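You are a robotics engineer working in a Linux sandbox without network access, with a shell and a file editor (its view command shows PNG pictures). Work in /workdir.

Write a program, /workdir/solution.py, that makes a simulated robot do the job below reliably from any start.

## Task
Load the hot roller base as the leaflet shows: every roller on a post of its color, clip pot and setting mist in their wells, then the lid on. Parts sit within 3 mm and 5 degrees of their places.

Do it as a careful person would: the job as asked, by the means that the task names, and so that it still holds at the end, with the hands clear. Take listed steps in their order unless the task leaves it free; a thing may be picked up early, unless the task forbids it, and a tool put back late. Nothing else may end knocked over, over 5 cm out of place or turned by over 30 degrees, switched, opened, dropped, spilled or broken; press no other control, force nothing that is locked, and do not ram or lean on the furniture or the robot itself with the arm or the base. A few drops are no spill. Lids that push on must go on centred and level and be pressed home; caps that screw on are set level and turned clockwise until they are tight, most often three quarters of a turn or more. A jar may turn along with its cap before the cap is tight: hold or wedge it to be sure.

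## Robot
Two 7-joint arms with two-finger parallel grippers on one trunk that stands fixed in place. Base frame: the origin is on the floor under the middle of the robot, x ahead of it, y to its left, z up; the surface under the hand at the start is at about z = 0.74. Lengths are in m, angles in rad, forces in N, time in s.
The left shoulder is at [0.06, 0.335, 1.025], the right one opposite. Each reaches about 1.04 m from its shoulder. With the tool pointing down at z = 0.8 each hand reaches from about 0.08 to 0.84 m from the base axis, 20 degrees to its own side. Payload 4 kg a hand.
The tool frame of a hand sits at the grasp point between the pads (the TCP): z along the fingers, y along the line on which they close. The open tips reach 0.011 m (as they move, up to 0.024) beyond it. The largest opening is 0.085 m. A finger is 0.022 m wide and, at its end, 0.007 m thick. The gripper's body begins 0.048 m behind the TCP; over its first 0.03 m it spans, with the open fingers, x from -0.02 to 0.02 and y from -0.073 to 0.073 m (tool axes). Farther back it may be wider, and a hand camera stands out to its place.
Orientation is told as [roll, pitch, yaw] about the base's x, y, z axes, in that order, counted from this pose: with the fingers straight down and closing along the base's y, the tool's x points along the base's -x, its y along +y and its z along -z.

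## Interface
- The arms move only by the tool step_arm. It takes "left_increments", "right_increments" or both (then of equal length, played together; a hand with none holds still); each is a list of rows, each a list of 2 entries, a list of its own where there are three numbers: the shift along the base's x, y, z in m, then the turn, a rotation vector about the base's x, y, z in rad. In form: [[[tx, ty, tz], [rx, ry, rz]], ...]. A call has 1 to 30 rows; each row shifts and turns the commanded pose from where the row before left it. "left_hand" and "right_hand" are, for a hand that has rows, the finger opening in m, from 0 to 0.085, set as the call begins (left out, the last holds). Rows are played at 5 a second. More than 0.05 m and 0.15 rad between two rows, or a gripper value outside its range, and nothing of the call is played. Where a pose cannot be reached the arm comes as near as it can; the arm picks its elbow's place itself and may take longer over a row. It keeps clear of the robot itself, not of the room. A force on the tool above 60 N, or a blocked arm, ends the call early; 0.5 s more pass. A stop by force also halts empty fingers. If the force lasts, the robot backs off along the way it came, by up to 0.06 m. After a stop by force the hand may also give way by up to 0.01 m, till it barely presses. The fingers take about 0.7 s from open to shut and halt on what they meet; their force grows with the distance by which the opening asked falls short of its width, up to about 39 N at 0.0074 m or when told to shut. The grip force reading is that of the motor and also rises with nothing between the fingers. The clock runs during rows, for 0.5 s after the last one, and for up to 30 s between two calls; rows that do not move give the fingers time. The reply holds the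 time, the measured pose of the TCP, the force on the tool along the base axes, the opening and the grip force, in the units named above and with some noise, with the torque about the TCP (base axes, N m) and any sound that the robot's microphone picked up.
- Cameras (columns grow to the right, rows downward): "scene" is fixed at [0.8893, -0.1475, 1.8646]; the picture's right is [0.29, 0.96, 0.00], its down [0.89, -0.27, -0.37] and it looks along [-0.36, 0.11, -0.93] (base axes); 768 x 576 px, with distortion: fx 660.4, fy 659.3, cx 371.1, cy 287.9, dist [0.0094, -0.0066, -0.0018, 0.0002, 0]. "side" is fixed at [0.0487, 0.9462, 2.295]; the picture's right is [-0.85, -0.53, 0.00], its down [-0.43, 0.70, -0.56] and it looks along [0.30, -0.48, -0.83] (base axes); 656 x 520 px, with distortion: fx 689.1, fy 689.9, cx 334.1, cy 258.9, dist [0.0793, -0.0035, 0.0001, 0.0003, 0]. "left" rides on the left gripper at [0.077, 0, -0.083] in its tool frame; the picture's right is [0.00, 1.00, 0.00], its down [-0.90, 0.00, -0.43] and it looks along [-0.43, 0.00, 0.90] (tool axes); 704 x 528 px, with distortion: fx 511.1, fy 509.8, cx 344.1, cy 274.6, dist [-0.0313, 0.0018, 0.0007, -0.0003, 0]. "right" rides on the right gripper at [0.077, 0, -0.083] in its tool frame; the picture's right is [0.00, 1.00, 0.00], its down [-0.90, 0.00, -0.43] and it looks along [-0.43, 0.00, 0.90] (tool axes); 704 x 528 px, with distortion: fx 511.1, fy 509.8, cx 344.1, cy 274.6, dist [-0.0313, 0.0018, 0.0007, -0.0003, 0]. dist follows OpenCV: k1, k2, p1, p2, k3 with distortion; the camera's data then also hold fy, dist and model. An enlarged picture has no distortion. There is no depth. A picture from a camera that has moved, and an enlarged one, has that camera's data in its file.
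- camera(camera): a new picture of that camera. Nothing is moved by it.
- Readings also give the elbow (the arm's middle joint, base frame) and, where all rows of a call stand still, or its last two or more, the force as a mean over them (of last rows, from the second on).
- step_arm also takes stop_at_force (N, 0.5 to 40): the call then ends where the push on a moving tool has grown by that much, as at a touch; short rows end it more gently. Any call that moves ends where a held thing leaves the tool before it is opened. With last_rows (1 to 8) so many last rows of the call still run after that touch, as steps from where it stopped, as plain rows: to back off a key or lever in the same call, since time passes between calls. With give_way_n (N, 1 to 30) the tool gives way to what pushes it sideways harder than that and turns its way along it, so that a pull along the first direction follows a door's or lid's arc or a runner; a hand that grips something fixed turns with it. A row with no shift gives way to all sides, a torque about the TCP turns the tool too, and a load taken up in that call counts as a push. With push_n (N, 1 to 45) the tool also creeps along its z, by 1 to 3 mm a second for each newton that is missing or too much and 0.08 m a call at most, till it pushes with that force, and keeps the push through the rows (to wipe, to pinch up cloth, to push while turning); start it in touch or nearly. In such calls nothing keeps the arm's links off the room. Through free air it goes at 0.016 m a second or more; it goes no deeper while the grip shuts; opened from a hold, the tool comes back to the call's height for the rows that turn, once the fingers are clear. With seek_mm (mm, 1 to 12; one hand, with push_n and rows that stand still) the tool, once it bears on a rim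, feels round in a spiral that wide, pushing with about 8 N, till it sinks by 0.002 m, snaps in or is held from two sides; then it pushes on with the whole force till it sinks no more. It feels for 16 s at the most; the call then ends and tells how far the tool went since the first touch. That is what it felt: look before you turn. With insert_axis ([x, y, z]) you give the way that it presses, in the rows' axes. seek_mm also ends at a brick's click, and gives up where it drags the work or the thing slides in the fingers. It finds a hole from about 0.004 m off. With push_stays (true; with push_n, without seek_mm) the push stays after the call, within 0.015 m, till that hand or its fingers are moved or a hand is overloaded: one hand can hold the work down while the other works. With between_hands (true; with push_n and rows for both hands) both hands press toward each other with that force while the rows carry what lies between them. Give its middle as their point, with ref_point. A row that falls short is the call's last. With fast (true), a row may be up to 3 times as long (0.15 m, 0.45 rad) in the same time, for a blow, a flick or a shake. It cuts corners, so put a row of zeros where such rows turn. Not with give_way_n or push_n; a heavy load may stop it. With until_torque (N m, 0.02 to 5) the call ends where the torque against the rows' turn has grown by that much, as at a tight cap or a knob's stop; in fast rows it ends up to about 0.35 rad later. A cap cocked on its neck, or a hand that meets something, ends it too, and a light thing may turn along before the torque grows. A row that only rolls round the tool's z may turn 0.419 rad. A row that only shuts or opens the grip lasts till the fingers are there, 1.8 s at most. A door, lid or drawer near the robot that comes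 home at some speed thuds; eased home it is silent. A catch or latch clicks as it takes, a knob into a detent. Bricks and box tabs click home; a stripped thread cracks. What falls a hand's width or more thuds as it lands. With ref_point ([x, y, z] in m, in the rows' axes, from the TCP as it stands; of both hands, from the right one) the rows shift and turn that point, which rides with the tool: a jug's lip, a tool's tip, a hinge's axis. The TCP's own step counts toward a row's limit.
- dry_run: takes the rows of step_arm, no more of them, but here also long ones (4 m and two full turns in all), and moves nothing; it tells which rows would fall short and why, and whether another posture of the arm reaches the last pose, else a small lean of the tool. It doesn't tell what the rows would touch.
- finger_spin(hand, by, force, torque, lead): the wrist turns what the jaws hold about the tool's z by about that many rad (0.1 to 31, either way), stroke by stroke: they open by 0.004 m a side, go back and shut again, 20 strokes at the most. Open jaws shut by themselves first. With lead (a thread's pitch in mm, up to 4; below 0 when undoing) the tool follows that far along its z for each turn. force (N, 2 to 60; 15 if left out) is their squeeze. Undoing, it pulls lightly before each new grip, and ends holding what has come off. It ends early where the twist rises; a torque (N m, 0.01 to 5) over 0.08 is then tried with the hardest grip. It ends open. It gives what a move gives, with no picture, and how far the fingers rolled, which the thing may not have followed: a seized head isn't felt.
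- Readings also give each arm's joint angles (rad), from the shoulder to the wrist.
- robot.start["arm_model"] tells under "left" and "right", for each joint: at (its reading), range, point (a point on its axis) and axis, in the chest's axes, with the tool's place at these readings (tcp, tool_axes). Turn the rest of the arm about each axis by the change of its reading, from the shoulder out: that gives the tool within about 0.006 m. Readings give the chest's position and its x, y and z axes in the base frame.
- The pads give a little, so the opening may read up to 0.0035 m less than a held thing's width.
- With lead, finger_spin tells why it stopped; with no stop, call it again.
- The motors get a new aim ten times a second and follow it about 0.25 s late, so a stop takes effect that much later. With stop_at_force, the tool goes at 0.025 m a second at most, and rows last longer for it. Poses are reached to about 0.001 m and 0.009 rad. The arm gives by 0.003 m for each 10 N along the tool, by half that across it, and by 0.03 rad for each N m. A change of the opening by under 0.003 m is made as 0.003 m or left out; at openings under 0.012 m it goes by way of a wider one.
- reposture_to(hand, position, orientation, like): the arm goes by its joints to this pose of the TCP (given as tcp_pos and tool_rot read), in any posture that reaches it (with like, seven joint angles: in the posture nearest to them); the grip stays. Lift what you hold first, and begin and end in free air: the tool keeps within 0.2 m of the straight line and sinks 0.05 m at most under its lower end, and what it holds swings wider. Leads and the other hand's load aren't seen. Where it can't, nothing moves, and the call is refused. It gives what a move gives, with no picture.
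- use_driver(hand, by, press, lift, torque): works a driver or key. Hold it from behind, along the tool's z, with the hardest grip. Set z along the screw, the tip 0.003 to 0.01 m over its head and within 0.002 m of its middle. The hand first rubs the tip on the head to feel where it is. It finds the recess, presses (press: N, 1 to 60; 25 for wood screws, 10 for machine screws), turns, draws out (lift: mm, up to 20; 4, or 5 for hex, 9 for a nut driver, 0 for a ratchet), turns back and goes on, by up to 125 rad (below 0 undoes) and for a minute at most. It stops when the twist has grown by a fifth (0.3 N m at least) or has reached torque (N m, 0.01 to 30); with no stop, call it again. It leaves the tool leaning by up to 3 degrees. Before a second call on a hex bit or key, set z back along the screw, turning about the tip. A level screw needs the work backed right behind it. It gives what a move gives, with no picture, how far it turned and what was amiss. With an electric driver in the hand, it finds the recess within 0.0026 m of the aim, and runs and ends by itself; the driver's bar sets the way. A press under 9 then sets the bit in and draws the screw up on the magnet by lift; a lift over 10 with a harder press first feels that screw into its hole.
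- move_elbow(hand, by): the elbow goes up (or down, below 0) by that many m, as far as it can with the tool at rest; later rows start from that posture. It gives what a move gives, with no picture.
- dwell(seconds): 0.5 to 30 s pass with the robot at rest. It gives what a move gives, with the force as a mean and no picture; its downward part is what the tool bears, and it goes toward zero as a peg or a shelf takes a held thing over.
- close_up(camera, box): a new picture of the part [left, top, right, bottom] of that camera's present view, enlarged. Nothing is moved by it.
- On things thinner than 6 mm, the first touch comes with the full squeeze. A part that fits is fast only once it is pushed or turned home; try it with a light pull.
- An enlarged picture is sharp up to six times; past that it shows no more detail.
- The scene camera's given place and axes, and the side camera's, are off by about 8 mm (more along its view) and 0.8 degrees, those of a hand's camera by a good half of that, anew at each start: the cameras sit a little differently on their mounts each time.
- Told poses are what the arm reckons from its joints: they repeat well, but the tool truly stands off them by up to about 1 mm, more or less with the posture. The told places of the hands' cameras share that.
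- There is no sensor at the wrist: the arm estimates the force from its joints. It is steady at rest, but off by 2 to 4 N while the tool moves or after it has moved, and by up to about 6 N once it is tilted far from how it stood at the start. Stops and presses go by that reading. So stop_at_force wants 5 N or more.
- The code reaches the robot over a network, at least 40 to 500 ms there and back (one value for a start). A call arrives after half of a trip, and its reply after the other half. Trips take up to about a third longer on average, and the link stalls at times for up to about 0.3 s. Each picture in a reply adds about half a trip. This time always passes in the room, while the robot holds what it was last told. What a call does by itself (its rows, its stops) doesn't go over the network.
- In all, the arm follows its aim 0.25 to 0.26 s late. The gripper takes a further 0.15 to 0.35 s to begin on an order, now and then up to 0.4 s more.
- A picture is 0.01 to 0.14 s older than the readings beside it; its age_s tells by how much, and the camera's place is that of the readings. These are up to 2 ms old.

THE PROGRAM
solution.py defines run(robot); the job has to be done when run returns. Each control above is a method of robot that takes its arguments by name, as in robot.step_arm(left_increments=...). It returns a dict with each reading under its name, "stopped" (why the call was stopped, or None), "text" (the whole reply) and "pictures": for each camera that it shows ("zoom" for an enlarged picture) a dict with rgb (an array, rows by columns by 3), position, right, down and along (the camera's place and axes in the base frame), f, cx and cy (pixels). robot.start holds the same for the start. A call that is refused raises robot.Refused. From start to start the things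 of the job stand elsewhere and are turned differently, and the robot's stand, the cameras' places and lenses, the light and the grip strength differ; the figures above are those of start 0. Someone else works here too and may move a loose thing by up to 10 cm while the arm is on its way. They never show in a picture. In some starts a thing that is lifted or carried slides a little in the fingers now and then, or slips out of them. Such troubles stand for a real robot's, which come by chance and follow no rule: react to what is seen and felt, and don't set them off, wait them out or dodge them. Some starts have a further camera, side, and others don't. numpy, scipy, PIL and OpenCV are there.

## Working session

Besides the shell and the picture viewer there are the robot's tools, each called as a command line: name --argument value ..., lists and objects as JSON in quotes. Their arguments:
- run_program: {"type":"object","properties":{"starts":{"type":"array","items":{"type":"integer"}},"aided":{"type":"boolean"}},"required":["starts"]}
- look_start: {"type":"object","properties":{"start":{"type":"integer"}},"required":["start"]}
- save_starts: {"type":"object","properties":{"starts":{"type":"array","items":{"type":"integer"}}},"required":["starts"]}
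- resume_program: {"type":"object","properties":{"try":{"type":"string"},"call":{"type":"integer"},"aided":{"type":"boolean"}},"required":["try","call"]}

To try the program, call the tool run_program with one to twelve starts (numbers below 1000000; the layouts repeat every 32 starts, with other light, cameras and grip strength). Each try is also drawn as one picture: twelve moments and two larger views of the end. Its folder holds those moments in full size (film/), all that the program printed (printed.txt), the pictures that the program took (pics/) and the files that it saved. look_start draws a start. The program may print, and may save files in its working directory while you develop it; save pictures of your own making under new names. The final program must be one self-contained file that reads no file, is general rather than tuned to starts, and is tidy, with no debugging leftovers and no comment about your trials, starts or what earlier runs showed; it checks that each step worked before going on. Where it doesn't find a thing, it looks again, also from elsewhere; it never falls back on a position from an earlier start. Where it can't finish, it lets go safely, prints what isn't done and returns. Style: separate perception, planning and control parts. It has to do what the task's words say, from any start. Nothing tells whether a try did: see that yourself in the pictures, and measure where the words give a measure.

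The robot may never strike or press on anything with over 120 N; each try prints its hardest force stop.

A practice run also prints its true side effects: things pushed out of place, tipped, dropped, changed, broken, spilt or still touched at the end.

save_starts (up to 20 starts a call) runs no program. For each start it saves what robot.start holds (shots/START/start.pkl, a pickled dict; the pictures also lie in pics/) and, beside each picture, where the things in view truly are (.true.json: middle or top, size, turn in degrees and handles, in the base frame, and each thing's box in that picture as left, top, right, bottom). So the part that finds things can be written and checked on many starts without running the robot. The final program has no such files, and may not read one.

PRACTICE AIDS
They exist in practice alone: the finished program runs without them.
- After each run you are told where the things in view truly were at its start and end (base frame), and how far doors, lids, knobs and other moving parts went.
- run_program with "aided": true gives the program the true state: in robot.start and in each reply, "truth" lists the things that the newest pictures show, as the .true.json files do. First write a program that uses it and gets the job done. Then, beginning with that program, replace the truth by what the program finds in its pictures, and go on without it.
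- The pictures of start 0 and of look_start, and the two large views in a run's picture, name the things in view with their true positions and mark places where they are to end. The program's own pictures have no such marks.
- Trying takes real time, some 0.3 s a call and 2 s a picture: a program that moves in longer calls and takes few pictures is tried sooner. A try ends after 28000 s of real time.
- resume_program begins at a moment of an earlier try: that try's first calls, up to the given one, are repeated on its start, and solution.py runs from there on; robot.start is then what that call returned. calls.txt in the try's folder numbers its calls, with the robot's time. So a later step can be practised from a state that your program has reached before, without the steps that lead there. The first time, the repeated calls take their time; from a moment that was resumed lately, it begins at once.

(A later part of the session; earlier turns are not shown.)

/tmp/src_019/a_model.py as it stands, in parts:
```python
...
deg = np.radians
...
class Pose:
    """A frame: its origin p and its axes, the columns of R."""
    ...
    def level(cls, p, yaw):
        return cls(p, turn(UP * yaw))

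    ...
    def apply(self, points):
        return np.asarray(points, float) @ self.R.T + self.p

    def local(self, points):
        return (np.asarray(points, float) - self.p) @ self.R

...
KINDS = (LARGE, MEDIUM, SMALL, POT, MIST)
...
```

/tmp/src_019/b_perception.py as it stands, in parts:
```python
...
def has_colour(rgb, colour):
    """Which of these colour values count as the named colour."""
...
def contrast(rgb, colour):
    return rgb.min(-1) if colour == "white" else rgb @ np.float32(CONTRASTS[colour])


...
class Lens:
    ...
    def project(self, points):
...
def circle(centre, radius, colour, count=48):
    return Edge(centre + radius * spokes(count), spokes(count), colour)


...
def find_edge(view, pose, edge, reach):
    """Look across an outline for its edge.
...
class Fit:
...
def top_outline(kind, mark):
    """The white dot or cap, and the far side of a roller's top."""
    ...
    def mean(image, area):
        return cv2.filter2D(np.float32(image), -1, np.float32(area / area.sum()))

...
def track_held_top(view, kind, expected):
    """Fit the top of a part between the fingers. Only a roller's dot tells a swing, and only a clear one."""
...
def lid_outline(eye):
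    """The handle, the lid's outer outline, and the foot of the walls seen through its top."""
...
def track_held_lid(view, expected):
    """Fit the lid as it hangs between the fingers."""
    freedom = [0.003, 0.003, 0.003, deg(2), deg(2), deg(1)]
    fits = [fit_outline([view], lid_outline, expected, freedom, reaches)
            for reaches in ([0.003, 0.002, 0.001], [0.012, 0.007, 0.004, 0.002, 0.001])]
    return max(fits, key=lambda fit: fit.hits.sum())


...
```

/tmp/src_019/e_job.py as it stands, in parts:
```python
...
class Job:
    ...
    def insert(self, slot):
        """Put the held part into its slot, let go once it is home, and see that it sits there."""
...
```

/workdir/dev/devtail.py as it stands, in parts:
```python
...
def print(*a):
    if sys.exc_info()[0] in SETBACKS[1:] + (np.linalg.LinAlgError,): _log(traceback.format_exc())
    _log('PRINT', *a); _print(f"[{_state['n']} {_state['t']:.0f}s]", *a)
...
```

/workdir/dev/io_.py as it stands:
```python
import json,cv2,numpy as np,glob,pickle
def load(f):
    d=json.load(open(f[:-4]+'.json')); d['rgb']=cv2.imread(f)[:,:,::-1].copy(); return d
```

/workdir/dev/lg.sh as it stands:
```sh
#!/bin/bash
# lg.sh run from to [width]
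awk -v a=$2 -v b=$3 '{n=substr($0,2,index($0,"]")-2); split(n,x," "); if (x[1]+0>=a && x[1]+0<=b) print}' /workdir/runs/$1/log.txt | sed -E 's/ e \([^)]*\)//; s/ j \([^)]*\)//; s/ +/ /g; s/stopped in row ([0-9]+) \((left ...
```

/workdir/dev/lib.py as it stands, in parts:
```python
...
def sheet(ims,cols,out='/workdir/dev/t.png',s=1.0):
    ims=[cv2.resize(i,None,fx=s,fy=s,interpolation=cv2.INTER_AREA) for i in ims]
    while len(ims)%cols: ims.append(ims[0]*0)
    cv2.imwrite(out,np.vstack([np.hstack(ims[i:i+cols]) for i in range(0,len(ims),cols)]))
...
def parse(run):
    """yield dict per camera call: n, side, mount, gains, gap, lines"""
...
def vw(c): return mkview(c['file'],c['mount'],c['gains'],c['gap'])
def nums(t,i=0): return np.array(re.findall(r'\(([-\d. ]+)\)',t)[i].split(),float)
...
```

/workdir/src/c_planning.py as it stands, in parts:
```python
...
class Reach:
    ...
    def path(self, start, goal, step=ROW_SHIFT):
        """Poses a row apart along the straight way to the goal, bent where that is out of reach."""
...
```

```bash
cd /workdir && dev/lg.sh 022_start20 318 375 170
```

```text
[318 532.7] l 12 F (585.5 -41.5 838.1) f (1.0 0.0 7.5) gap 0.0244 
[319 532.7] camera left
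[319 532.7] TRUTH small hot roller [0.585, -0.042, 0.817] yaw -7.0 tilt 0
[319 532.7] track_held_top small roller (585.6 -42.1 848.4) yaw -54.55 ax (-0.1 0.2) hits 55/55 first 48/48 d (0.0 -0.0 -0.6)
[320 532.7] camera left
[320 532.7] base_has_moved False (646.7 7.4 786.7) yaw -96.00 ax (0.0 -0.0) hits 87/89 first 44/44
[321 535.0] l 2 (585.6 -41.3 838.1) f (2.9 -1.4 4.3) gap 0.0244 
[322 537.0] l 4 (585.0 -40.7 836.6) f (0.4 0.0 1.4) gap 0.0335 
[323 538.7] l 4 (585.2 -40.2 910.6) f (1.1 1.3 0.1) gap 0.0335 
[324 538.7] camera left
[324 538.7] slot_is_filled 11 True
[324 538.7] choose slot 12 left clip pot (763.9 454.2 790.7) angles (10 18 0) clear 2.4
[325 543.3] l 15 (763.8 455.6 901.0) f (-0.6 -1.8 -0.6) gap 0.0636 
[326 544.9] l 4 (764.1 453.9 850.4) f (-0.9 -0.4 0.8) gap 0.0636 
[327 544.9] camera left
[327 544.9] note_things shown 1 known 00011
[328 547.0] l 3 (762.8 455.3 822.7) f (-0.3 1.5 0.0) gap 0.0636 
[329 547.0] camera left
[330 550.0] l 8 F (763.0 454.5 786.6) f (3.0 1.3 0.8) gap 0.0636 
[331 550.0] camera left
[331 550.0] track_held_top clip pot (764.0 454.2 792.7) yaw 0.11 ax (0.1 -0.3) hits 45/45 first 45/45 d (2.0 0.1 -1.5)
[332 552.7] l 5 (763.1 454.5 786.7) f (3.0 1.5 0.9) gap 0.0501 
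[333 555.0] l 7 (762.6 454.2 912.1) f (1.9 0.5 -1.0) gap 0.0501 
[334 555.0] camera left
[334 555.0] TRUTH clip pot [0.763, 0.454, 0.893] yaw -97.0 tilt 0
[334 555.0] track_held_top clip pot (763.1 454.3 917.7) yaw 0.06 ax (-0.0 -0.1) hits 29/29 first 29/29 d (-0.1 0.1 0.4)
[334 555.0] track_held clip pot (763.1 454.3 917.7) yaw 0.06 ax (-0.0 -0.1) hits 29/29 first 29/29 d (-0.1 0.1 0.4)
[335 559.4] l 15 (656.3 -58.1 913.4) f (-0.3 0.6 -1.1) gap 0.0501 
[336 559.4] camera left
[336 559.4] TRUTH clip pot [0.656, -0.059, 0.895] yaw 178.0 tilt 0
[336 559.4] follow_base True (646.7 7.6 786.7) -95.97
[336 559.4] track_held_top clip pot (656.7 -60.5 921.4) yaw -85.52 ax (-0.0 0.1) hits 24/26 first 24/26 d (1.2 0.0 -2.1)
[336 559.4] has_slid True
[337 562.0] l 5 (528.1 21.7 913.5) f (1.1 -1.7 -0.1) gap 0.0501 
[338 562.0] camera left
[338 562.0] TRUTH clip pot [0.528, 0.021, 0.895] yaw 178.0 tilt 0
[338 562.0] track_held_top clip pot (528.5 19.6 918.9) yaw -85.52 ax (0.2 0.2) hits 26/28 first 26/28 d (-0.1 0.0 0.1)
[338 562.0] track_held clip pot (528.5 19.6 918.9) yaw -85.52 ax (0.2 0.2) hits 26/28 first 26/28 d (-0.1 0.0 0.1)
[339 564.6] l 5 (656.6 -58.1 913.4) f (-0.5 -0.3 0.0) gap 0.0501 
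[340 564.6] camera left
[340 564.6] follow_base True (646.4 7.9 786.7) -95.98
[340 564.6] track_held_top clip pot (656.7 -60.0 921.6) yaw -85.51 ax (0.0 0.1) hits 24/26 first 24/26 d (1.2 0.0 -2.2)
[340 564.6] has_slid True
[341 567.0] l 5 (527.0 21.2 913.5) f (0.3 0.7 -2.6) gap 0.0501 
[342 567.0] camera left
[342 567.0] track_held_top clip pot (527.5 19.1 919.1) yaw -85.51 ax (0.1 0.1) hits 25/27 first 25/27 d (0.1 -0.0 -0.2)
[342 567.0] track_held clip pot (527.5 19.1 919.1) yaw -85.51 ax (0.1 0.1) hits 25/27 first 25/27 d (0.1 -0.0 -0.2)
[343 569.4] l 5 (656.2 -57.6 912.0) f (-0.1 -0.3 -0.1) gap 0.0501 
[344 569.4] camera left
[344 569.4] follow_base True (646.7 7.7 786.7) -95.99
[344 569.4] track_held_top clip pot (656.8 -59.6 920.3) yaw -85.56 ax (-0.3 -0.1) hits 24/26 first 24/26 d (1.1 0.0 -2.0)
[344 569.4] has_slid True
[345 571.9] l 5 (528.2 20.4 913.6) f (1.8 0.6 1.6) gap 0.0501 
[346 571.9] camera left
[346 571.9] track_held_top clip pot (528.2 19.1 918.1) yaw -85.61 ax (-0.2 -0.0) hits 26/29 first 26/29 d (-0.1 0.0 0.2)
[346 571.9] track_held clip pot (528.2 19.1 918.1) yaw -85.61 ax (-0.2 -0.0) hits 26/29 first 26/29 d (-0.1 0.0 0.2)
[347 574.3] l 5 (657.3 -58.1 914.4) f (-0.8 0.4 -0.8) gap 0.0501 
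[348 574.3] camera left
[348 574.3] follow_base True (646.6 7.9 786.7) -95.96
[348 574.3] track_held_top clip pot (657.4 -59.8 922.2) yaw -85.69 ax (-0.2 -0.1) hits 24/26 first 24/26 d (1.2 -0.0 -2.2)
[348 574.3] has_slid True
[349 576.7] l 5 (527.4 21.3 913.6) f (-0.1 0.5 -0.2) gap 0.0501 
[350 576.7] camera left
[350 576.7] track_held_top clip pot (528.2 19.3 919.4) yaw -85.70 ax (-0.1 -0.1) hits 25/27 first 25/27 d (0.1 -0.0 -0.3)
[350 576.7] track_held clip pot (528.2 19.3 919.4) yaw -85.70 ax (-0.1 -0.1) hits 25/27 first 25/27 d (0.1 -0.0 -0.3)
[351 579.3] l 5 (656.6 -57.1 912.9) f (0.7 -0.1 0.6) gap 0.0501 
[352 579.3] camera left
[352 579.3] follow_base True (646.6 7.8 786.7) -95.97
[352 579.3] track_held_top clip pot (656.7 -59.5 920.7) yaw -85.64 ax (-0.2 -0.1) hits 24/26 first 24/26 d (1.1 0.0 -1.9)
[352 579.3] has_slid True
[353 581.8] l 5 (527.7 20.7 913.8) f (-0.3 -1.1 -0.3) gap 0.0501 
[354 581.8] camera left
[354 581.8] track_held_top clip pot (527.7 19.0 918.9) yaw -85.71 ax (0.0 -0.1) hits 26/28 first 26/28 d (-0.1 0.0 0.1)
[354 581.8] track_held clip pot (527.7 19.0 918.9) yaw -85.71 ax (0.0 -0.1) hits 26/28 first 26/28 d (-0.1 0.0 0.1)
[355 584.2] l 5 (660.8 -56.9 912.4) f (-0.3 0.9 -1.7) gap 0.0501 
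[356 584.2] camera left
[356 584.2] TRUTH clip pot [0.66, -0.057, 0.894] yaw 173.0 tilt 0
[356 584.2] follow_base True (646.5 7.7 786.7) -95.95
[356 584.2] track_held_top clip pot (660.9 -59.0 920.4) yaw -90.69 ax (0.0 0.1) hits 23/26 first 23/26 d (1.0 -0.0 -1.9)
[356 584.2] has_slid True
[357 586.7] l 5 (527.6 20.6 914.7) f (0.0 -1.8 -0.7) gap 0.0501 
[358 586.7] camera left
[358 586.7] track_held_top clip pot (528.2 18.8 919.6) yaw -90.70 ax (0.0 0.1) hits 25/29 first 25/29 d (-0.0 -0.0 0.0)
[358 586.7] track_held clip pot (528.2 18.8 919.6) yaw -90.70 ax (0.0 0.1) hits 25/29 first 25/29 d (-0.0 -0.0 0.0)
[358 586.7] PRINT the clip pot: it will not stay put over its place; trying again
[359 590.9] l 14 (763.6 455.4 912.6) f (1.3 -0.7 0.5) gap 0.0501 
[360 592.9] l 6 (761.8 453.3 807.8) f (1.3 -1.0 -0.6) gap 0.0501 
[361 595.2] l 6 F (762.5 453.3 786.8) f (0.4 -0.2 0.5) gap 0.0501 STOP6
[362 596.5] l 2 (762.8 453.4 787.5) f (0.5 -0.2 -0.3) gap 0.0501 
[363 598.5] l 4 (762.9 453.4 787.8) f (0.5 -0.1 0.2) gap 0.058 
[364 600.2] l 4 (762.4 453.9 901.4) f (1.4 0.7 1.1) gap 0.058 
[365 601.8] l 4 (762.4 453.5 1001.3) f (1.9 0.7 0.3) gap 0.058 
[366 608.6] reposture_to left (644.1 142.3 1000.7) 
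[367 610.3] l 2 (644.3 142.4 989.5) f (1.0 0.2 3.1) gap 0.0848 
[368 610.3] camera left
[369 612.1] l 2 (644.9 142.4 1000.9) f (1.4 -0.8 2.2) gap 0.0848 
[370 618.9] reposture_to left (619.0 22.9 1077.1) 
[371 620.1] l 2 (618.0 24.0 1077.0) f (0.6 1.0 -0.4) gap 0.0848 
[372 620.1] camera left
[373 627.4] reposture_to left (512.6 -71.8 1022.2) 
[374 628.7] l 2 (513.5 -71.2 1024.3) f (1.0 -0.6 0.0) gap 0.0848 
[375 628.7] camera left
[375 628.7] follow_base True (645.8 8.0 786.7) -95.99
[375 628.7] follow_base True (646.3 7.8 786.7) -95.97
[375 628.7] follow_base True (646.3 7.8 786.7) -95.96
[375 628.7] find_patches blue (773 558 756)
[375 628.7] choose slot 12 left clip pot (764.0 454.2 792.7) angles (10 18 0) clear 2.4
```

```bash
cd /workdir && cat dev/lib.py | head -80; cat dev/show.py; python3 - <<'EOF'
import glob,re,numpy as np
num=lambda s:np.array([float(x) for x in s.split()])
print('start | first d (lid frame) | held-fit error at the end (lid frame) | arm miss | final')
for d in sorted(sum([glob.glob(f'runs/{p}_start*') for p in ('017','018','020','022')],[])):
    L=open(d+'/log.txt').read().split('\n')
    H=[i for i,l in enumerate(L) if 'track_held_lid' in l]
    if not H: continue
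    i=H[-1]; l=L[i]
    p=num(re.search(r'lid \(([^)]*)\)',l).group(1)); yaw=np.radians(float(re.search(r'yaw (\S+)',l).group(1)))
    d0=num(re.search(r' d \(([^)]*)\)',L[H[-2]]).group(1)); hits=re.search(r'(\[[^\]]*\] \[[^\]]*\]) d',l).group(1)
    mv=[(j,num(re.search(r'\d+ F? +\(([^)]*)\) f',x).group(1)),x) for j,x in enumerate(L) if re.search(r'\] [lr] e ',x)]
    t0=[m for m in mv if m[0]<i][-1][1]
    rel=[m for m in mv if m[0]>i and float(re.search(r'gap (\S+)',m[2]).group(1))>float(re.search(r'gap (\S+)',[q for q in mv if q[0]<i][-1][2]).group(1))+0.004][0]
    t1=[m for m in mv if m[0]<rel[0]][-1][1]
    fin=[x for x in L[i:] if 'track_lid' in x][0]; pf=num(re.search(r'lid \(([^)]*)\)',fin).group(1))
    b=num(re.search(r'True \(([^)]*)\)',[x for x in L if 'follow_base True' in x][-1]).group(1))
    R=np.array([[np.cos(yaw),np.sin(yaw)],[-np.sin(yaw),np.cos(yaw)]])
    pred=(p+t1-t0)[:2]
    print(d[5:], d0, (R@(pred-pf[:2])).round(1), (R@(pred-b[:2])).round(1), (R@(pf-b)[:2]).round(1), hits)
EOF
```

```text
import sys,os,glob,json,pickle,time
sys.path.insert(0,'/workdir/dev')
src=''.join(open(f).read() for f in sorted(glob.glob('/workdir/src/[a-e]_*.py')))
open('/tmp/core_mod.py','w').write(src); sys.path.insert(0,'/tmp')
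from core_mod import *
from io_ import load
def mkview(f,mount=np.zeros(6),gains=np.ones(3,np.float32),opening=0.085):
    return View(load(f),mount,gains,opening)
def pics(run,cam): return [f for f in sorted(glob.glob(f'/workdir/runs/{run}/pics/*_{cam}.png')) if '/000_' not in f]
def truth(s):
    th={}
    for f in glob.glob(f'/workdir/shots/{s%32}/pics/*.true.json'):
        for t in json.load(open(f))['things']: th[(t['name'],tuple(t['centre']))]=t
    return list(th.values())
def draw(view,pose,outline,im=None,col=(0,255,0)):
    im=np.clip(view.rgb[:,:,::-1],0,255).astype(np.uint8).copy() if im is None else im
    for e in outline(pose.local(view.pose.p)):
        for u,v in view.project(pose.apply(e.points)): cv2.circle(im,(int(round(u)),int(round(v))),1,col,-1)
    return im
def sheet(ims,cols,out='/workdir/dev/t.png',s=1.0):
    ims=[cv2.resize(i,None,fx=s,fy=s,interpolation=cv2.INTER_AREA) for i in ims]
    while len(ims)%cols: ims.append(ims[0]*0)
    cv2.imwrite(out,np.vstack([np.hstack(ims[i:i+cols]) for i in range(0,len(ims),cols)]))
def picmap(run):
    d='/workdir/runs/'+run
    calls=[int(l.split()[0]) for l in open(d+'/calls.txt') if l.strip().endswith('camera')]
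    fs=[f for f in sorted(glob.glob(d+'/pics/*.png'),key=lambda f:int(os.path.basename(f).split('_')[0])) if '/000_' not in f]
    return dict(zip(calls,fs))
import re
def parse(run):
    """yield dict per camera call: n, side, mount, gains, gap, lines"""
    d='/workdir/runs/'+run; M=picmap(run)
    mount={'left':np.zeros(6),'right':np.zeros(6)}; gains={s:np.ones(3,np.float32) for s in mount}; gap={'left':0.085,'right':0.085}
    out={}; side=None
    for l in open(d+'/log.txt'):
        m=re.match(r'\[\s*(\d+)\s+([\d.]+)\] (.*)',l)
        if not m: continue
        n,txt=int(m[1]),m[3]
        if txt.startswith('camera'):
            side=txt.split()[1]
            if n in M: out[n]=dict(n=n,side=side,mount=mount[side],gains=gains[side],gap=gap[side],lines=[],file=M[n],run=run)
        elif txt[:2] in('l ','r '):
            g=re.search(r'gap ([\d.]+)',txt)
            if g: gap['left' if txt[0]=='l' else 'right']=float(g[1])
        else:
            t=txt.strip()
            if t.startswith('white_balance'): gains[side]=np.float32(re.search(r'\((.*?)\)',t)[1].split())
            if t.startswith('solve_mount'): mount[side]=np.array(re.search(r'\((.*?)\)',t)[1].split(),float)/1000
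            if n in out: out[n]['lines'].append(t)
    return out
def vw(c): return mkview(c['file'],c['mount'],c['gains'],c['gap'])
def nums(t,i=0): return np.array(re.findall(r'\(([-\d. ]+)\)',t)[i].split(),float)
KIND={k.name:k for k in KINDS}
import sys; sys.path.insert(0,'/workdir/dev')
from lib import *
ims=[]; run=None; S=0.7; cols=3
for a in sys.argv[1:]:
    if a.startswith('s='): S=float(a[2:])
    elif a.startswith('c='): cols=int(a[2:])
    elif '_' in a: run=a; M=picmap(a)
    else:
        im=cv2.imread(M[int(a)]); cv2.putText(im,f'{run}:{a}',(5,22),0,0.8,(0,255,255),2); ims.append(im)
sheet(ims,min(cols,len(ims)),s=S)
start | first d (lid frame) | held-fit error at the end (lid frame) | arm miss | final
017_start66 [0.3 0.7 1.3] [0.5 0.3] [-0.6 -0.8] [-1.2 -1.1] [42 55 76] [48. 56. 76.]
017_start68 [ 0.7 -0.2  1.3] [ 0.2 -0. ] [-0.7  0.3] [-0.9  0.3] [40 40 71] [40. 44. 73.]
017_start69 [-0.5  0.2  1.1] [ 0.1 -0.8] [-0.4 -0.5] [-0.6  0.4] [32 57 74] [32. 57. 74.]
017_start71 [-0.2  0.7 -3.7] [-0.1  0.1] [-0.6  0.2] [-0.5  0. ] [37 54 74] [44. 54. 74.]
017_start72 [-0.   0.   1.5] [ 0.1 -0.1] [-0.1 -0.2] [-0.2 -0.1] [39 55 70] [45. 55. 71.]
017_start74 [-0.1 -0.2  1.5] [-0.2  0.2] [-0.5  0. ] [-0.4 -0.1] [31 39 68] [31. 42. 75.]
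017_start76 [-0.  -0.2  1.4] [-0.4 -0.2] [0.7 0.7] [1.1 0.9] [35 50 76] [39. 51. 76.]
017_start77 [ 0.1 -0.9  0.5] [0.1 0.5] [-0.5 -0.6] [-0.6 -1.1] [29 27 72] [29. 27. 72.]
017_start78 [0.1 0.6 1. ] [ 0.6 -0.5] [0.3 0.6] [-0.3  1.1] [35 46 75] [35. 47. 75.]
017_start79 [0.4 0.2 1.3] [ 0.1 -0.3] [ 0.4 -0.2] [0.3 0.1] [27 30 73] [29. 33. 74.]
018_start101 [0.1 0.3 1.1] [ 0.4 -0.1] [-0.2 -0.5] [-0.5 -0.3] [28 54 76] [29. 55. 76.]
018_start102 [0.4 0.9 1.2] [-0.7  0.1] [-0.8 -0.1] [-0.1 -0.2] [29 50 70] [33. 55. 73.]
018_start103 [ 0.  -0.1  1. ] [ 0.1 -0.1] [-0.1  0. ] [-0.2  0.1] [30 43 72] [37. 44. 73.]
018_start105 [0.6 0.3 1.3] [0.2 0.2] [ 0.7 -0.4] [ 0.5 -0.6] [34 21 64] [46. 30. 69.]
018_start106 [-0.3  1.   1.2] [-0.5 -0.3] [-1.4 -0.6] [-0.9 -0.3] [36 43 68] [37. 46. 68.]
018_start107 [-0.8 -0.1  1.2] [-0.  -0.6] [-0.9  0.2] [-0.9  0.8] [38 28 65] [39. 31. 68.]
018_start96 [0.2 0.5 0.5] [ 0.  -0.4] [0.  0.4] [-0.   0.8] [35 27 67] [35. 27. 70.]
018_start97 [0.2 0.1 1.9] [ 0.3 -0.1] [ 0.4 -0.9] [ 0.1 -0.8] [34 50 66] [34. 50. 67.]
018_start99 [-0.1  0.2  1. ] [-0.3  0.1] [ 0.3 -0.7] [ 0.6 -0.8] [31 41 68] [39. 52. 68.]
020_start111 [0.3 1.2 1.3] [-0.2  0.7] [0.7 0.3] [ 1.  -0.4] [41 43 62] [44. 44. 70.]
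020_start130 [-0.2  0.1  1.3] [-0.2 -0.6] [-0.6 -0.9] [-0.4 -0.3] [37 53 73] [38. 55. 73.]
020_start131 [ 0.6 -0.4  1.5] [0.4 0.5] [ 0.3 -0.4] [-0.1 -0.9] [36 34 70] [36. 52. 70.]
020_start140 [-0.3  0.9  0.9] [-0.1 -0.1] [0.2 0.2] [0.3 0.3] [40 52 69] [42. 52. 70.]
020_start142 [ 0.5 -0.5  1.4] [ 0.9 -1. ] [0.1 0.1] [-0.7  1.1] [43 53 71] [43. 53. 71.]
020_start143 [ 0.5 -0.7  1. ] [-0.2  1.5] [0.2 0.7] [ 0.4 -0.9] [27 31 73] [36. 31. 73.]
020_start161 [-0.  -0.4  1.3] [ 0.5 -0. ] [-0.  -0.8] [-0.6 -0.8] [39 25 69] [39. 29. 69.]
020_start99 [-0.1 -0.1  1.4] [-0.2 -0.5] [-0.4  0.1] [-0.2  0.6] [27 39 70] [35. 52. 70.]
022_start16 [0.  0.9 1. ] [0.4 0.7] [-0.  -0.1] [-0.4 -0.8] [42 53 64] [44. 53. 72.]
022_start18 [2.1 0.4 1.1] [3.2 0.5] [ 1.1 -0.1] [-2.  -0.5] [24 30 73] [24. 33. 73.]
022_start20 [-0.1  0.   0.9] [-0.5  0.1] [ 0.4 -0.2] [ 0.9 -0.3] [35 44 71] [37. 53. 71.]
```

```bash
cd /workdir && ls runs/022_start18/pics | tail -24; ls runs/022_start20/pics | grep -c png
```

```text
390_left.json
390_left.png
395_left.json
395_left.png
399_left.json
399_left.png
402_left.json
402_left.png
407_right.json
407_right.png
409_right.json
409_right.png
416_right.json
416_right.png
417_right.json
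417_right.png
422_right.json
422_right.png
435_right.json
435_right.png
438_right.json
438_right.png
441_right.json
441_right.png
169
```

```bash
cd /workdir && dev/lg.sh 022_start18 358 376 190; cat > dev/l2.py <<'EOF'
import sys; sys.path.insert(0,'/workdir/dev')
from lib import *
ims=[]
for a in sys.argv[1:]:
    run,n=a.split(':'); C=parse(run); c=C[int(n)]; v=vw(c)
    l=[x for x in c['lines'] if x.startswith('track_held_lid')][0]
    p=nums(l,0)/1000; yaw=deg(float(re.search(r'yaw (\S+)',l)[1]))
    f=track_held_lid(v,Pose.level(p,yaw)); print(a,f.pose.p*1000,f.hits,f.seen)
    im=np.clip(v.rgb[:,:,::-1]*1.3,0,255).astype(np.uint8).copy()
    for e in lid_outline(f.pose.local(v.pose.p)):
        pts,nr,px,good=find_edge(v,f.pose,e,0.001)
        for (u,w),g in zip(v.project(f.pose.apply(pts)),good): cv2.circle(im,(int(round(u)),int(round(w))),1,(0,255,0) if g else (0,0,255),-1)
    ims.append(im)
sheet(ims,2,s=1.0)
EOF
python3 dev/l2.py 022_start18:375 022_start20:456 022_start16:382 017_start79:$(grep track_held_lid runs/017_start79/log.txt | head -1 | sed -E 's/^\[ *([0-9]+).*/\1/')
```

```text
[358 522.3] camera left
[359 529.2] reposture_to left (477.7 -117.5 1000.2) 
[360 530.3] l 2 (476.4 -117.0 988.4) f (2.6 -0.9 1.5) gap 0.0851 
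[361 530.3] camera left
[361 530.3] follow_base True (598.8 -63.2 786.1) 84.20
[361 530.3] follow_base True (598.9 -63.5 786.1) 84.30
[361 530.3] follow_base True (599.1 -64.0 786.1) 84.23
[361 530.3] slot_is_filled 4 None
[361 530.3] slot_is_filled 12 None
[361 530.3] find_patches pink (920 208 756)
[362 535.4] l 2 (476.2 -116.6 999.6) f (2.5 0.0 0.6) gap 0.0851 
[363 542.2] reposture_to left (459.3 600.1 999.8) 
[364 544.6] r 9 (636.0 -404.3 1101.0) f (0.0 -0.6 -1.3) gap 0.0851 
[365 544.6] camera right
[365 544.6] track_lid (667.8 -406.7 847.7) yaw 176.54 ax (-0.0 -0.0) hits 426/436 first 112/112
[365 544.6] find_lid (667.8 -406.7 847.7) yaw 176.54 ax (-0.0 -0.0) hits 426/436 first 112/112
[365 544.6] lid_is_home False (-334.0 -102.9 -34.4) yaw -87.69 lean 0.00
[366 546.8] r 6 (661.5 -406.8 922.7) f (-0.6 -0.6 -1.4) gap 0.0339 
[367 546.8] camera right
[367 546.8] track_lid (667.3 -407.2 847.8) yaw 176.56 ax (-0.0 -0.0) hits 249/277 first 112/112
[368 548.4] r 3 (662.5 -406.5 883.3) f (-1.5 -0.9 -0.7) gap 0.0339 
[369 549.4] r 2 (661.3 -407.1 883.2) f (-0.6 -1.2 0.0) gap 0.0339 
[370 551.3] r 6 F (662.1 -407.0 852.8) f (1.0 -1.0 -0.1) gap 0.0339 
[371 553.3] r 5 (662.1 -407.0 853.2) f (1.1 -0.1 0.4) gap 0.014 
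[372 555.4] r 7 (662.1 -407.3 983.9) f (-0.1 -1.6 -3.6) gap 0.014 
[373 558.6] r 13 (598.3 -68.5 983.2) f (0.5 0.1 -2.6) gap 0.014 
[374 558.6] camera right
[374 558.6] TRUTH roller set lid [0.599, -0.063, 0.924] yaw -96.0 tilt 0
[374 558.6] follow_base True (599.3 -63.0 786.1) 83.39
[375 558.6] camera right
[375 558.6] track_held_lid (599.5 -66.3 979.2) yaw -95.97 ax (0.2 0.1) hits 126/131 first 24/26 [24 30 72] [26. 33. 72.] d (2.1 0.4 1.1) sp (0.03 0.06 0.05 1.12 0.41 0.57)
[375 558.6] follow_base True (599.4 -63.0 786.1) 83.38
[376 562.0] r 11 F (598.3 -66.0 931.5) f (-0.2 -0.4 -3.1) gap 0.014 
022_start18:375 [599.42886752 -66.28372325 979.12638211] [25 30 73] [26. 33. 73.]
022_start20:456 [646.65486545   7.88420537 979.99670702] [36 37 71] [36. 53. 71.]
022_start16:382 [609.54422143  -6.05655097 978.63870686] [43 50 71] [47. 53. 72.]
017_start79:385 [ 557.10501652 -141.97009223  979.43179809] [28 30 72] [29. 33. 73.]
```

View /workdir/dev/t.png

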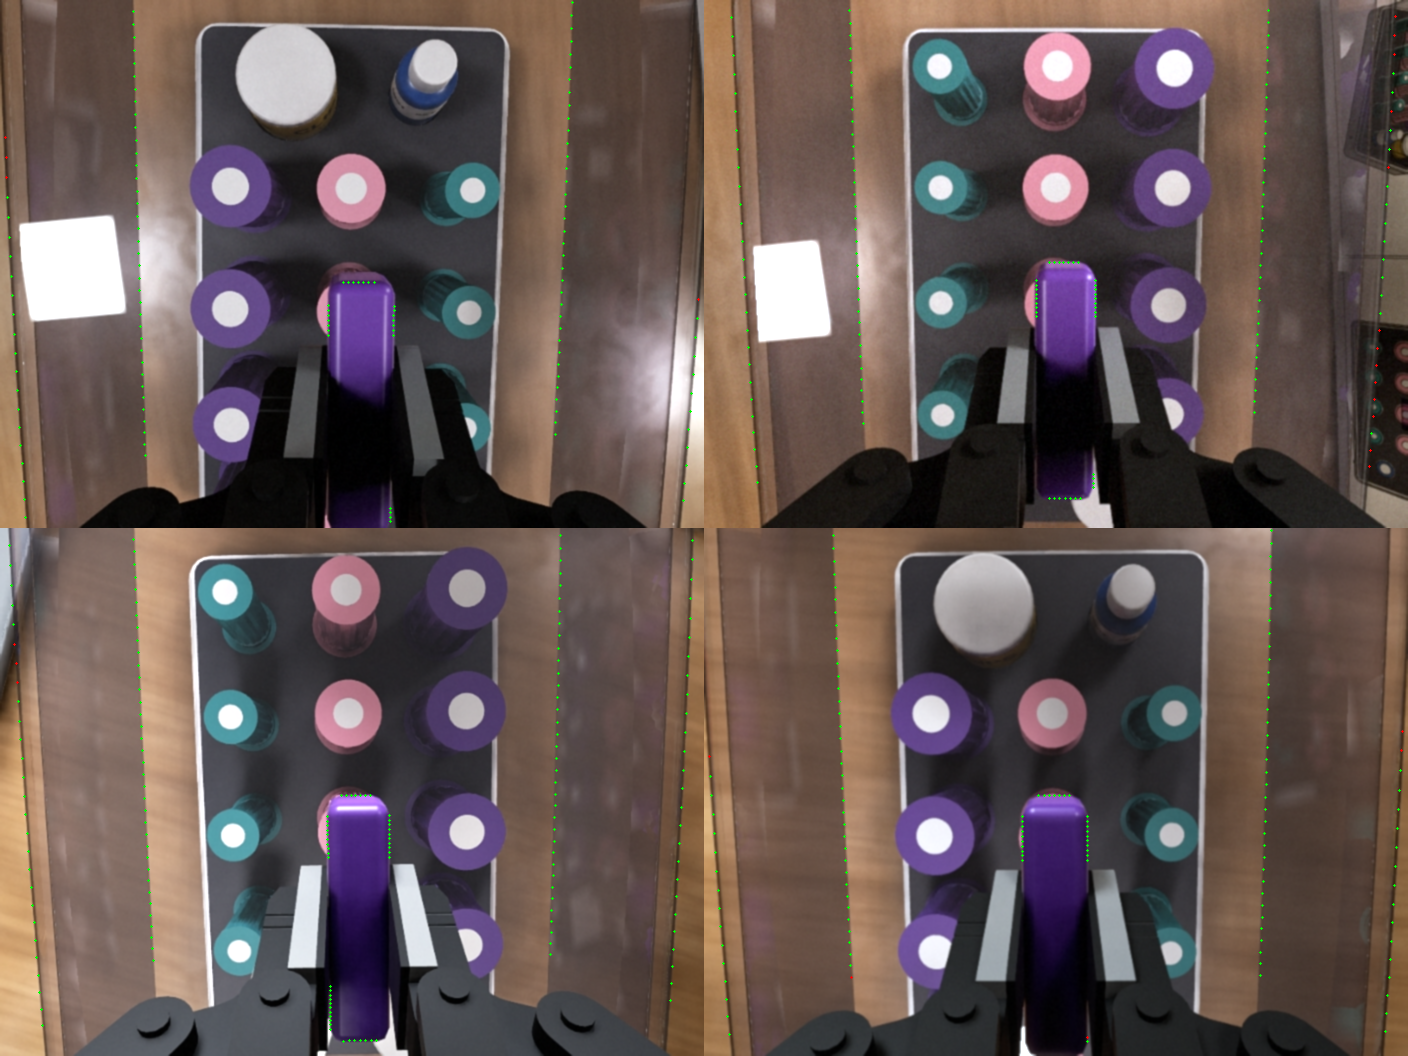

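```bash
cd /workdir && python3 - <<'EOF'
import sys; sys.path.insert(0,'/workdir/dev')
from lib import *
C=parse('022_start18'); v=vw(C[375])
for r in range(262,296,1):
    rgb=v.rgb[r,355:365].mean(0); hsv=cv2.cvtColor(np.float32(rgb)[None,None],cv2.COLOR_RGB2HSV)[0,0]
    print(r,rgb.round(),hsv.round(2),round(float(contrast(rgb,'purple'))),has_colour(rgb[None],'purple')[0])
im=v.rgb[250:330,310:410,::-1]
cv2.imwrite('dev/t.png',cv2.resize(np.clip(im*1.3,0,255).astype(np.uint8),None,fx=7,fy=7,interpolation=cv2.INTER_CUBIC))
EOF
```

```text
262 [41. 35. 39.] [3.2376e+02 1.4000e-01 4.1060e+01] 3 False
263 [51. 41. 45.] [3.3442e+02 2.0000e-01 5.0670e+01] 4 False
264 [62. 46. 52.] [3.3749e+02 2.5000e-01 6.1630e+01] 6 False
265 [69. 49. 56.] [3.3941e+02 2.9000e-01 6.8600e+01] 7 False
266 [71. 50. 56.] [3.409e+02 3.000e-01 7.120e+01] 7 False
267 [70. 48. 55.] [3.4156e+02 3.1000e-01 6.9930e+01] 7 False
268 [65. 44. 51.] [3.4129e+02 3.3000e-01 6.5320e+01] 7 False
269 [59. 39. 46.] [339.31   0.35  59.37] 7 False
270 [56. 35. 45.] [331.99   0.37  55.66] 10 False
271 [59. 38. 52.] [318.86   0.36  59.16] 15 False
272 [71. 48. 69.] [304.6    0.32  70.89] 21 True
273 [78. 54. 80.] [296.37   0.33  80.01] 26 True
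274 [82. 55. 85.] [294.16   0.35  84.53] 29 True
275 [83. 56. 86.] [293.94   0.35  85.95] 30 True
276 [83. 55. 86.] [293.82   0.35  85.66] 30 True
277 [82. 55. 85.] [293.09   0.35  85.03] 30 True
278 [80. 55. 85.] [291.05   0.35  84.83] 30 True
279 [76. 51. 83.] [286.93   0.39  82.78] 32 True
280 [65. 41. 77.] [281.07   0.47  76.66] 36 True
281 [56. 31. 73.] [274.95   0.58  73.29] 43 True
282 [53. 27. 78.] [270.72   0.65  78.12] 51 True
283 [57. 29. 88.] [268.78   0.67  87.7 ] 58 True
284 [63. 33. 97.] [267.99   0.66  97.46] 65 True
285 [ 68.  36. 105.] [267.5    0.66 105.29] 69 True
286 [ 71.  38. 111.] [267.35   0.65 110.56] 72 True
287 [ 74.  40. 114.] [267.3    0.65 114.34] 74 True
288 [ 76.  41. 117.] [267.11   0.65 117.41] 76 True
289 [ 77.  43. 120.] [266.94   0.65 120.16] 78 True
290 [ 79.  44. 123.] [266.64   0.64 122.68] 78 True
291 [ 81.  46. 125.] [266.46   0.63 125.1 ] 79 True
292 [ 82.  47. 127.] [266.38   0.63 127.09] 80 True
293 [ 84.  49. 129.] [266.16   0.62 128.54] 79 True
294 [ 85.  51. 129.] [265.92   0.61 129.23] 78 True
295 [ 85.  51. 128.] [265.96   0.6  128.28] 77 True
```

View /workdir/dev/t.png

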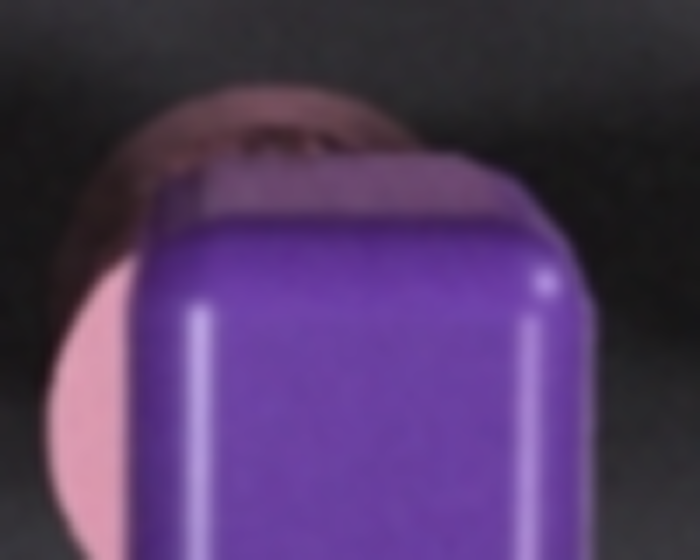

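```bash
cd /workdir && cat > dev/h7.py <<'EOF'
import sys; sys.path.insert(0,'/workdir/dev')
from lib import *
ims=[]
for a in sys.argv[1:]:
    run,n=a.split(':'); C=parse(run); c=C[int(n)]; v=vw(c)
    l=[x for x in c['lines'] if x.startswith('track_held_top')][0]
    kind=[k for k in KINDS if k.name in l][0]
    pose=Pose(nums(l,0)/1000)
    f=track_held_top(v,kind,pose); print(a,f.pose.p*1000,f.hits,f.seen,f.spread*1000)
    im=np.clip(v.rgb[:,:,::-1],0,255).astype(np.uint8).copy()
    for e in top_outline(kind,kind.mark)(f.pose.local(v.pose.p)):
        pts,nr,px,good=find_edge(v,f.pose,e,0.0006)
        for (u,w),g in zip(v.project(f.pose.apply(pts)),good): cv2.circle(im,(int(round(u)),int(round(w))),1,(0,255,0) if g else (0,0,255),-1)
    ims.append(im)
sheet(ims,2,s=1.0)
EOF
python3 dev/h7.py 022_start20:336 022_start20:338; grep -h "has_slid" runs/0{17,18,20,22}_*/log.txt | sed -E 's/.*has_slid/has_slid/' | sort | uniq -c; grep -B1 -h "has_slid True" runs/0{17,18,20}_*/log.txt | grep track_held | sed -E 's/ +/ /g' | cut -c1-170; grep -B1 -h "has_slid False" runs/0{17,18,20,22}_*/log.txt | grep "clip pot" | sed -E 's/.*hits/hits/' | tr '\n' ';'
```

```text
022_start20:336 [656.59919476 -60.53968821 921.32678627] [25] [27.] [9.61560355e-02 5.68437488e-02 1.46546229e-01 5.68000481e+00
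 9.99999998e-04 1.00000000e-03]
022_start20:338 [528.4749335   19.62272963 918.76784613] [26] [28.] [1.32467127e-01 6.07969738e-02 2.15127976e-01 6.40170485e+00
 9.99999999e-04 1.00000000e-03]
    428 has_slid False
     27 has_slid True
[ 82 132.1] track_held_top large roller (586.3 -22.9 933.4) yaw -49.66 ax (-0.2 0.2) hits 55/55 first 48/48 d (1.0 0.2 0.3)
[224 316.9] track_held_top medium roller (477.0 34.5 932.7) yaw -75.43 ax (0.4 0.1) hits 53/53 first 48/48 d (-1.1 -0.1 -0.2)
[297 453.8] track_held_top small roller (433.5 58.5 934.4) yaw -83.32 ax (-3.0 3.0) hits 63/63 first 48/48 d (0.6 -0.0 -1.6)
[100 162.3] track_held_top large roller (558.6 -176.2 931.8) yaw -5.08 ax (-0.1 0.3) hits 51/51 first 48/48 d (-2.3 -0.0 0.2)
[ 94 139.3] track_held_top large roller (527.8 -27.7 932.8) yaw -47.28 ax (-0.0 -0.1) hits 57/57 first 48/48 d (-0.1 0.2 -0.9)
[164 224.3] track_held_top medium roller (587.0 46.0 931.7) yaw -90.70 ax (0.2 -0.1) hits 59/59 first 48/48 d (-1.9 -0.2 -0.4)
[212 280.1] track_held_top medium roller (503.7 48.1 932.1) yaw -90.73 ax (0.2 0.1) hits 65/65 first 48/48 d (-0.9 -0.1 -0.2)
[264 366.5] track_held_top small roller (527.4 73.6 931.5) yaw 2.56 ax (-4.9 -0.6) hits 61/64 first 48/48 d (0.0 -0.0 0.1)
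[335 449.6] track_held_top clip pot (665.6 -39.2 921.2) yaw -97.62 ax (-0.0 0.3) hits 23/26 first 23/26 d (1.0 -0.1 -2.2)
[361 479.2] track_held_top setting mist (586.7 -39.0 943.7) yaw -16.98 ax (0.9 0.2) hits 53/64 first 53/64 d (1.4 -0.5 -1.8)
[282 390.3] track_held_top small roller (482.5 192.7 930.1) yaw -25.94 ax (0.1 -0.0) hits 64/64 first 48/48 d (-1.1 0.0 2.2)
[353 475.8] track_held_top setting mist (544.0 56.0 944.3) yaw -93.18 ax (0.0 0.4) hits 45/51 first 45/51 d (2.1 -0.1 -2.6)
[436 580.6] track_held_top setting mist (543.7 57.4 945.3) yaw -93.99 ax (0.5 -0.0) hits 54/57 first 54/57 d (1.7 -0.2 -2.2)
[100 206.6] track_held_top large roller (608.1 160.0 932.3) yaw -17.59 ax (-0.0 -0.1) hits 55/55 first 48/48 d (-1.0 -0.1 -0.6)
[138 222.1] track_held_top medium roller (649.6 66.1 931.1) yaw -51.75 ax (-0.0 -0.2) hits 64/64 first 48/48 d (-1.1 -0.0 -0.1)
[141 252.6] track_held_top medium roller (585.9 -89.6 928.6) yaw -43.56 ax (0.1 0.2) hits 40/40 first 40/40 d (-3.3 0.0 3.3)
hits 25/26 first 25/26 d (0.0 -0.0 -0.2);hits 25/26 first 25/26 d (0.0 0.0 -0.0);hits 26/27 first 26/27 d (-0.1 0.0 0.0);hits 39/42 first 39/42 d (0.1 -0.1 -0.1);hits 28/28 first 28/28 d (-0.0 -0.0 0.0);hits 29/33 first 29/33 d (-0.2 -0.1 0.4);hits 42/45 first 42/45 d (-1.0 0.0 1.7);hits 28/29 first 28/29 d (-0.2 -0.1 0.3);hits 37/42 first 37/42 d (0.0 0.1 0.1);hits 19/19 first 19/19 d (-0.3 -0.0 0.3);hits 29/30 first 29/30 d (0.0 -0.0 -0.1);hits 28/44 first 28/44 d (-0.2 0.1 0.3);hits 29/30 first 29/30 d (-0.0 0.0 0.0);hits 24/26 first 24/26 d (-0.2 -0.1 0.4);hits 28/30 first 28/30 d (0.1 -0.0 -0.2);hits 28/31 first 28/31 d (0.1 -0.0 -0.1);hits 27/28 first 27/28 d (0.0 -0.0 -0.1);hits 30/33 first 30/33 d (0.1 0.0 -0.1);hits 22/30 first 22/30 d (-0.0 0.2 -0.2);hits 27/35 first 27/35 d (-0.3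 0.2 0.7);hits 26/28 first 26/28 d (-0.0 -0.1 -0.1);hits 28/30 first 28/30 d (-0.1 0.1 0.1);hits 27/31 first 27/31 d (0.2 -0.0 -0.4);hits 22/23 first 22/23 d (-0.1 0.0 0.3);hits 20/21 first 20/21 d (0.4 0.0 -0.7);hits 29/30 first 29/30 d (0.0 0.0 -0.1);hits 23/29 first 23/29 d (0.0 0.2 -0.3);hits 28/43 first 28/43 d (-0.3 0.1 0.4);hits 26/28 first 26/28 d (0.2 -0.1 -0.2);hits 25/25 first 25/25 d (1.0 0.1 -1.7);
```

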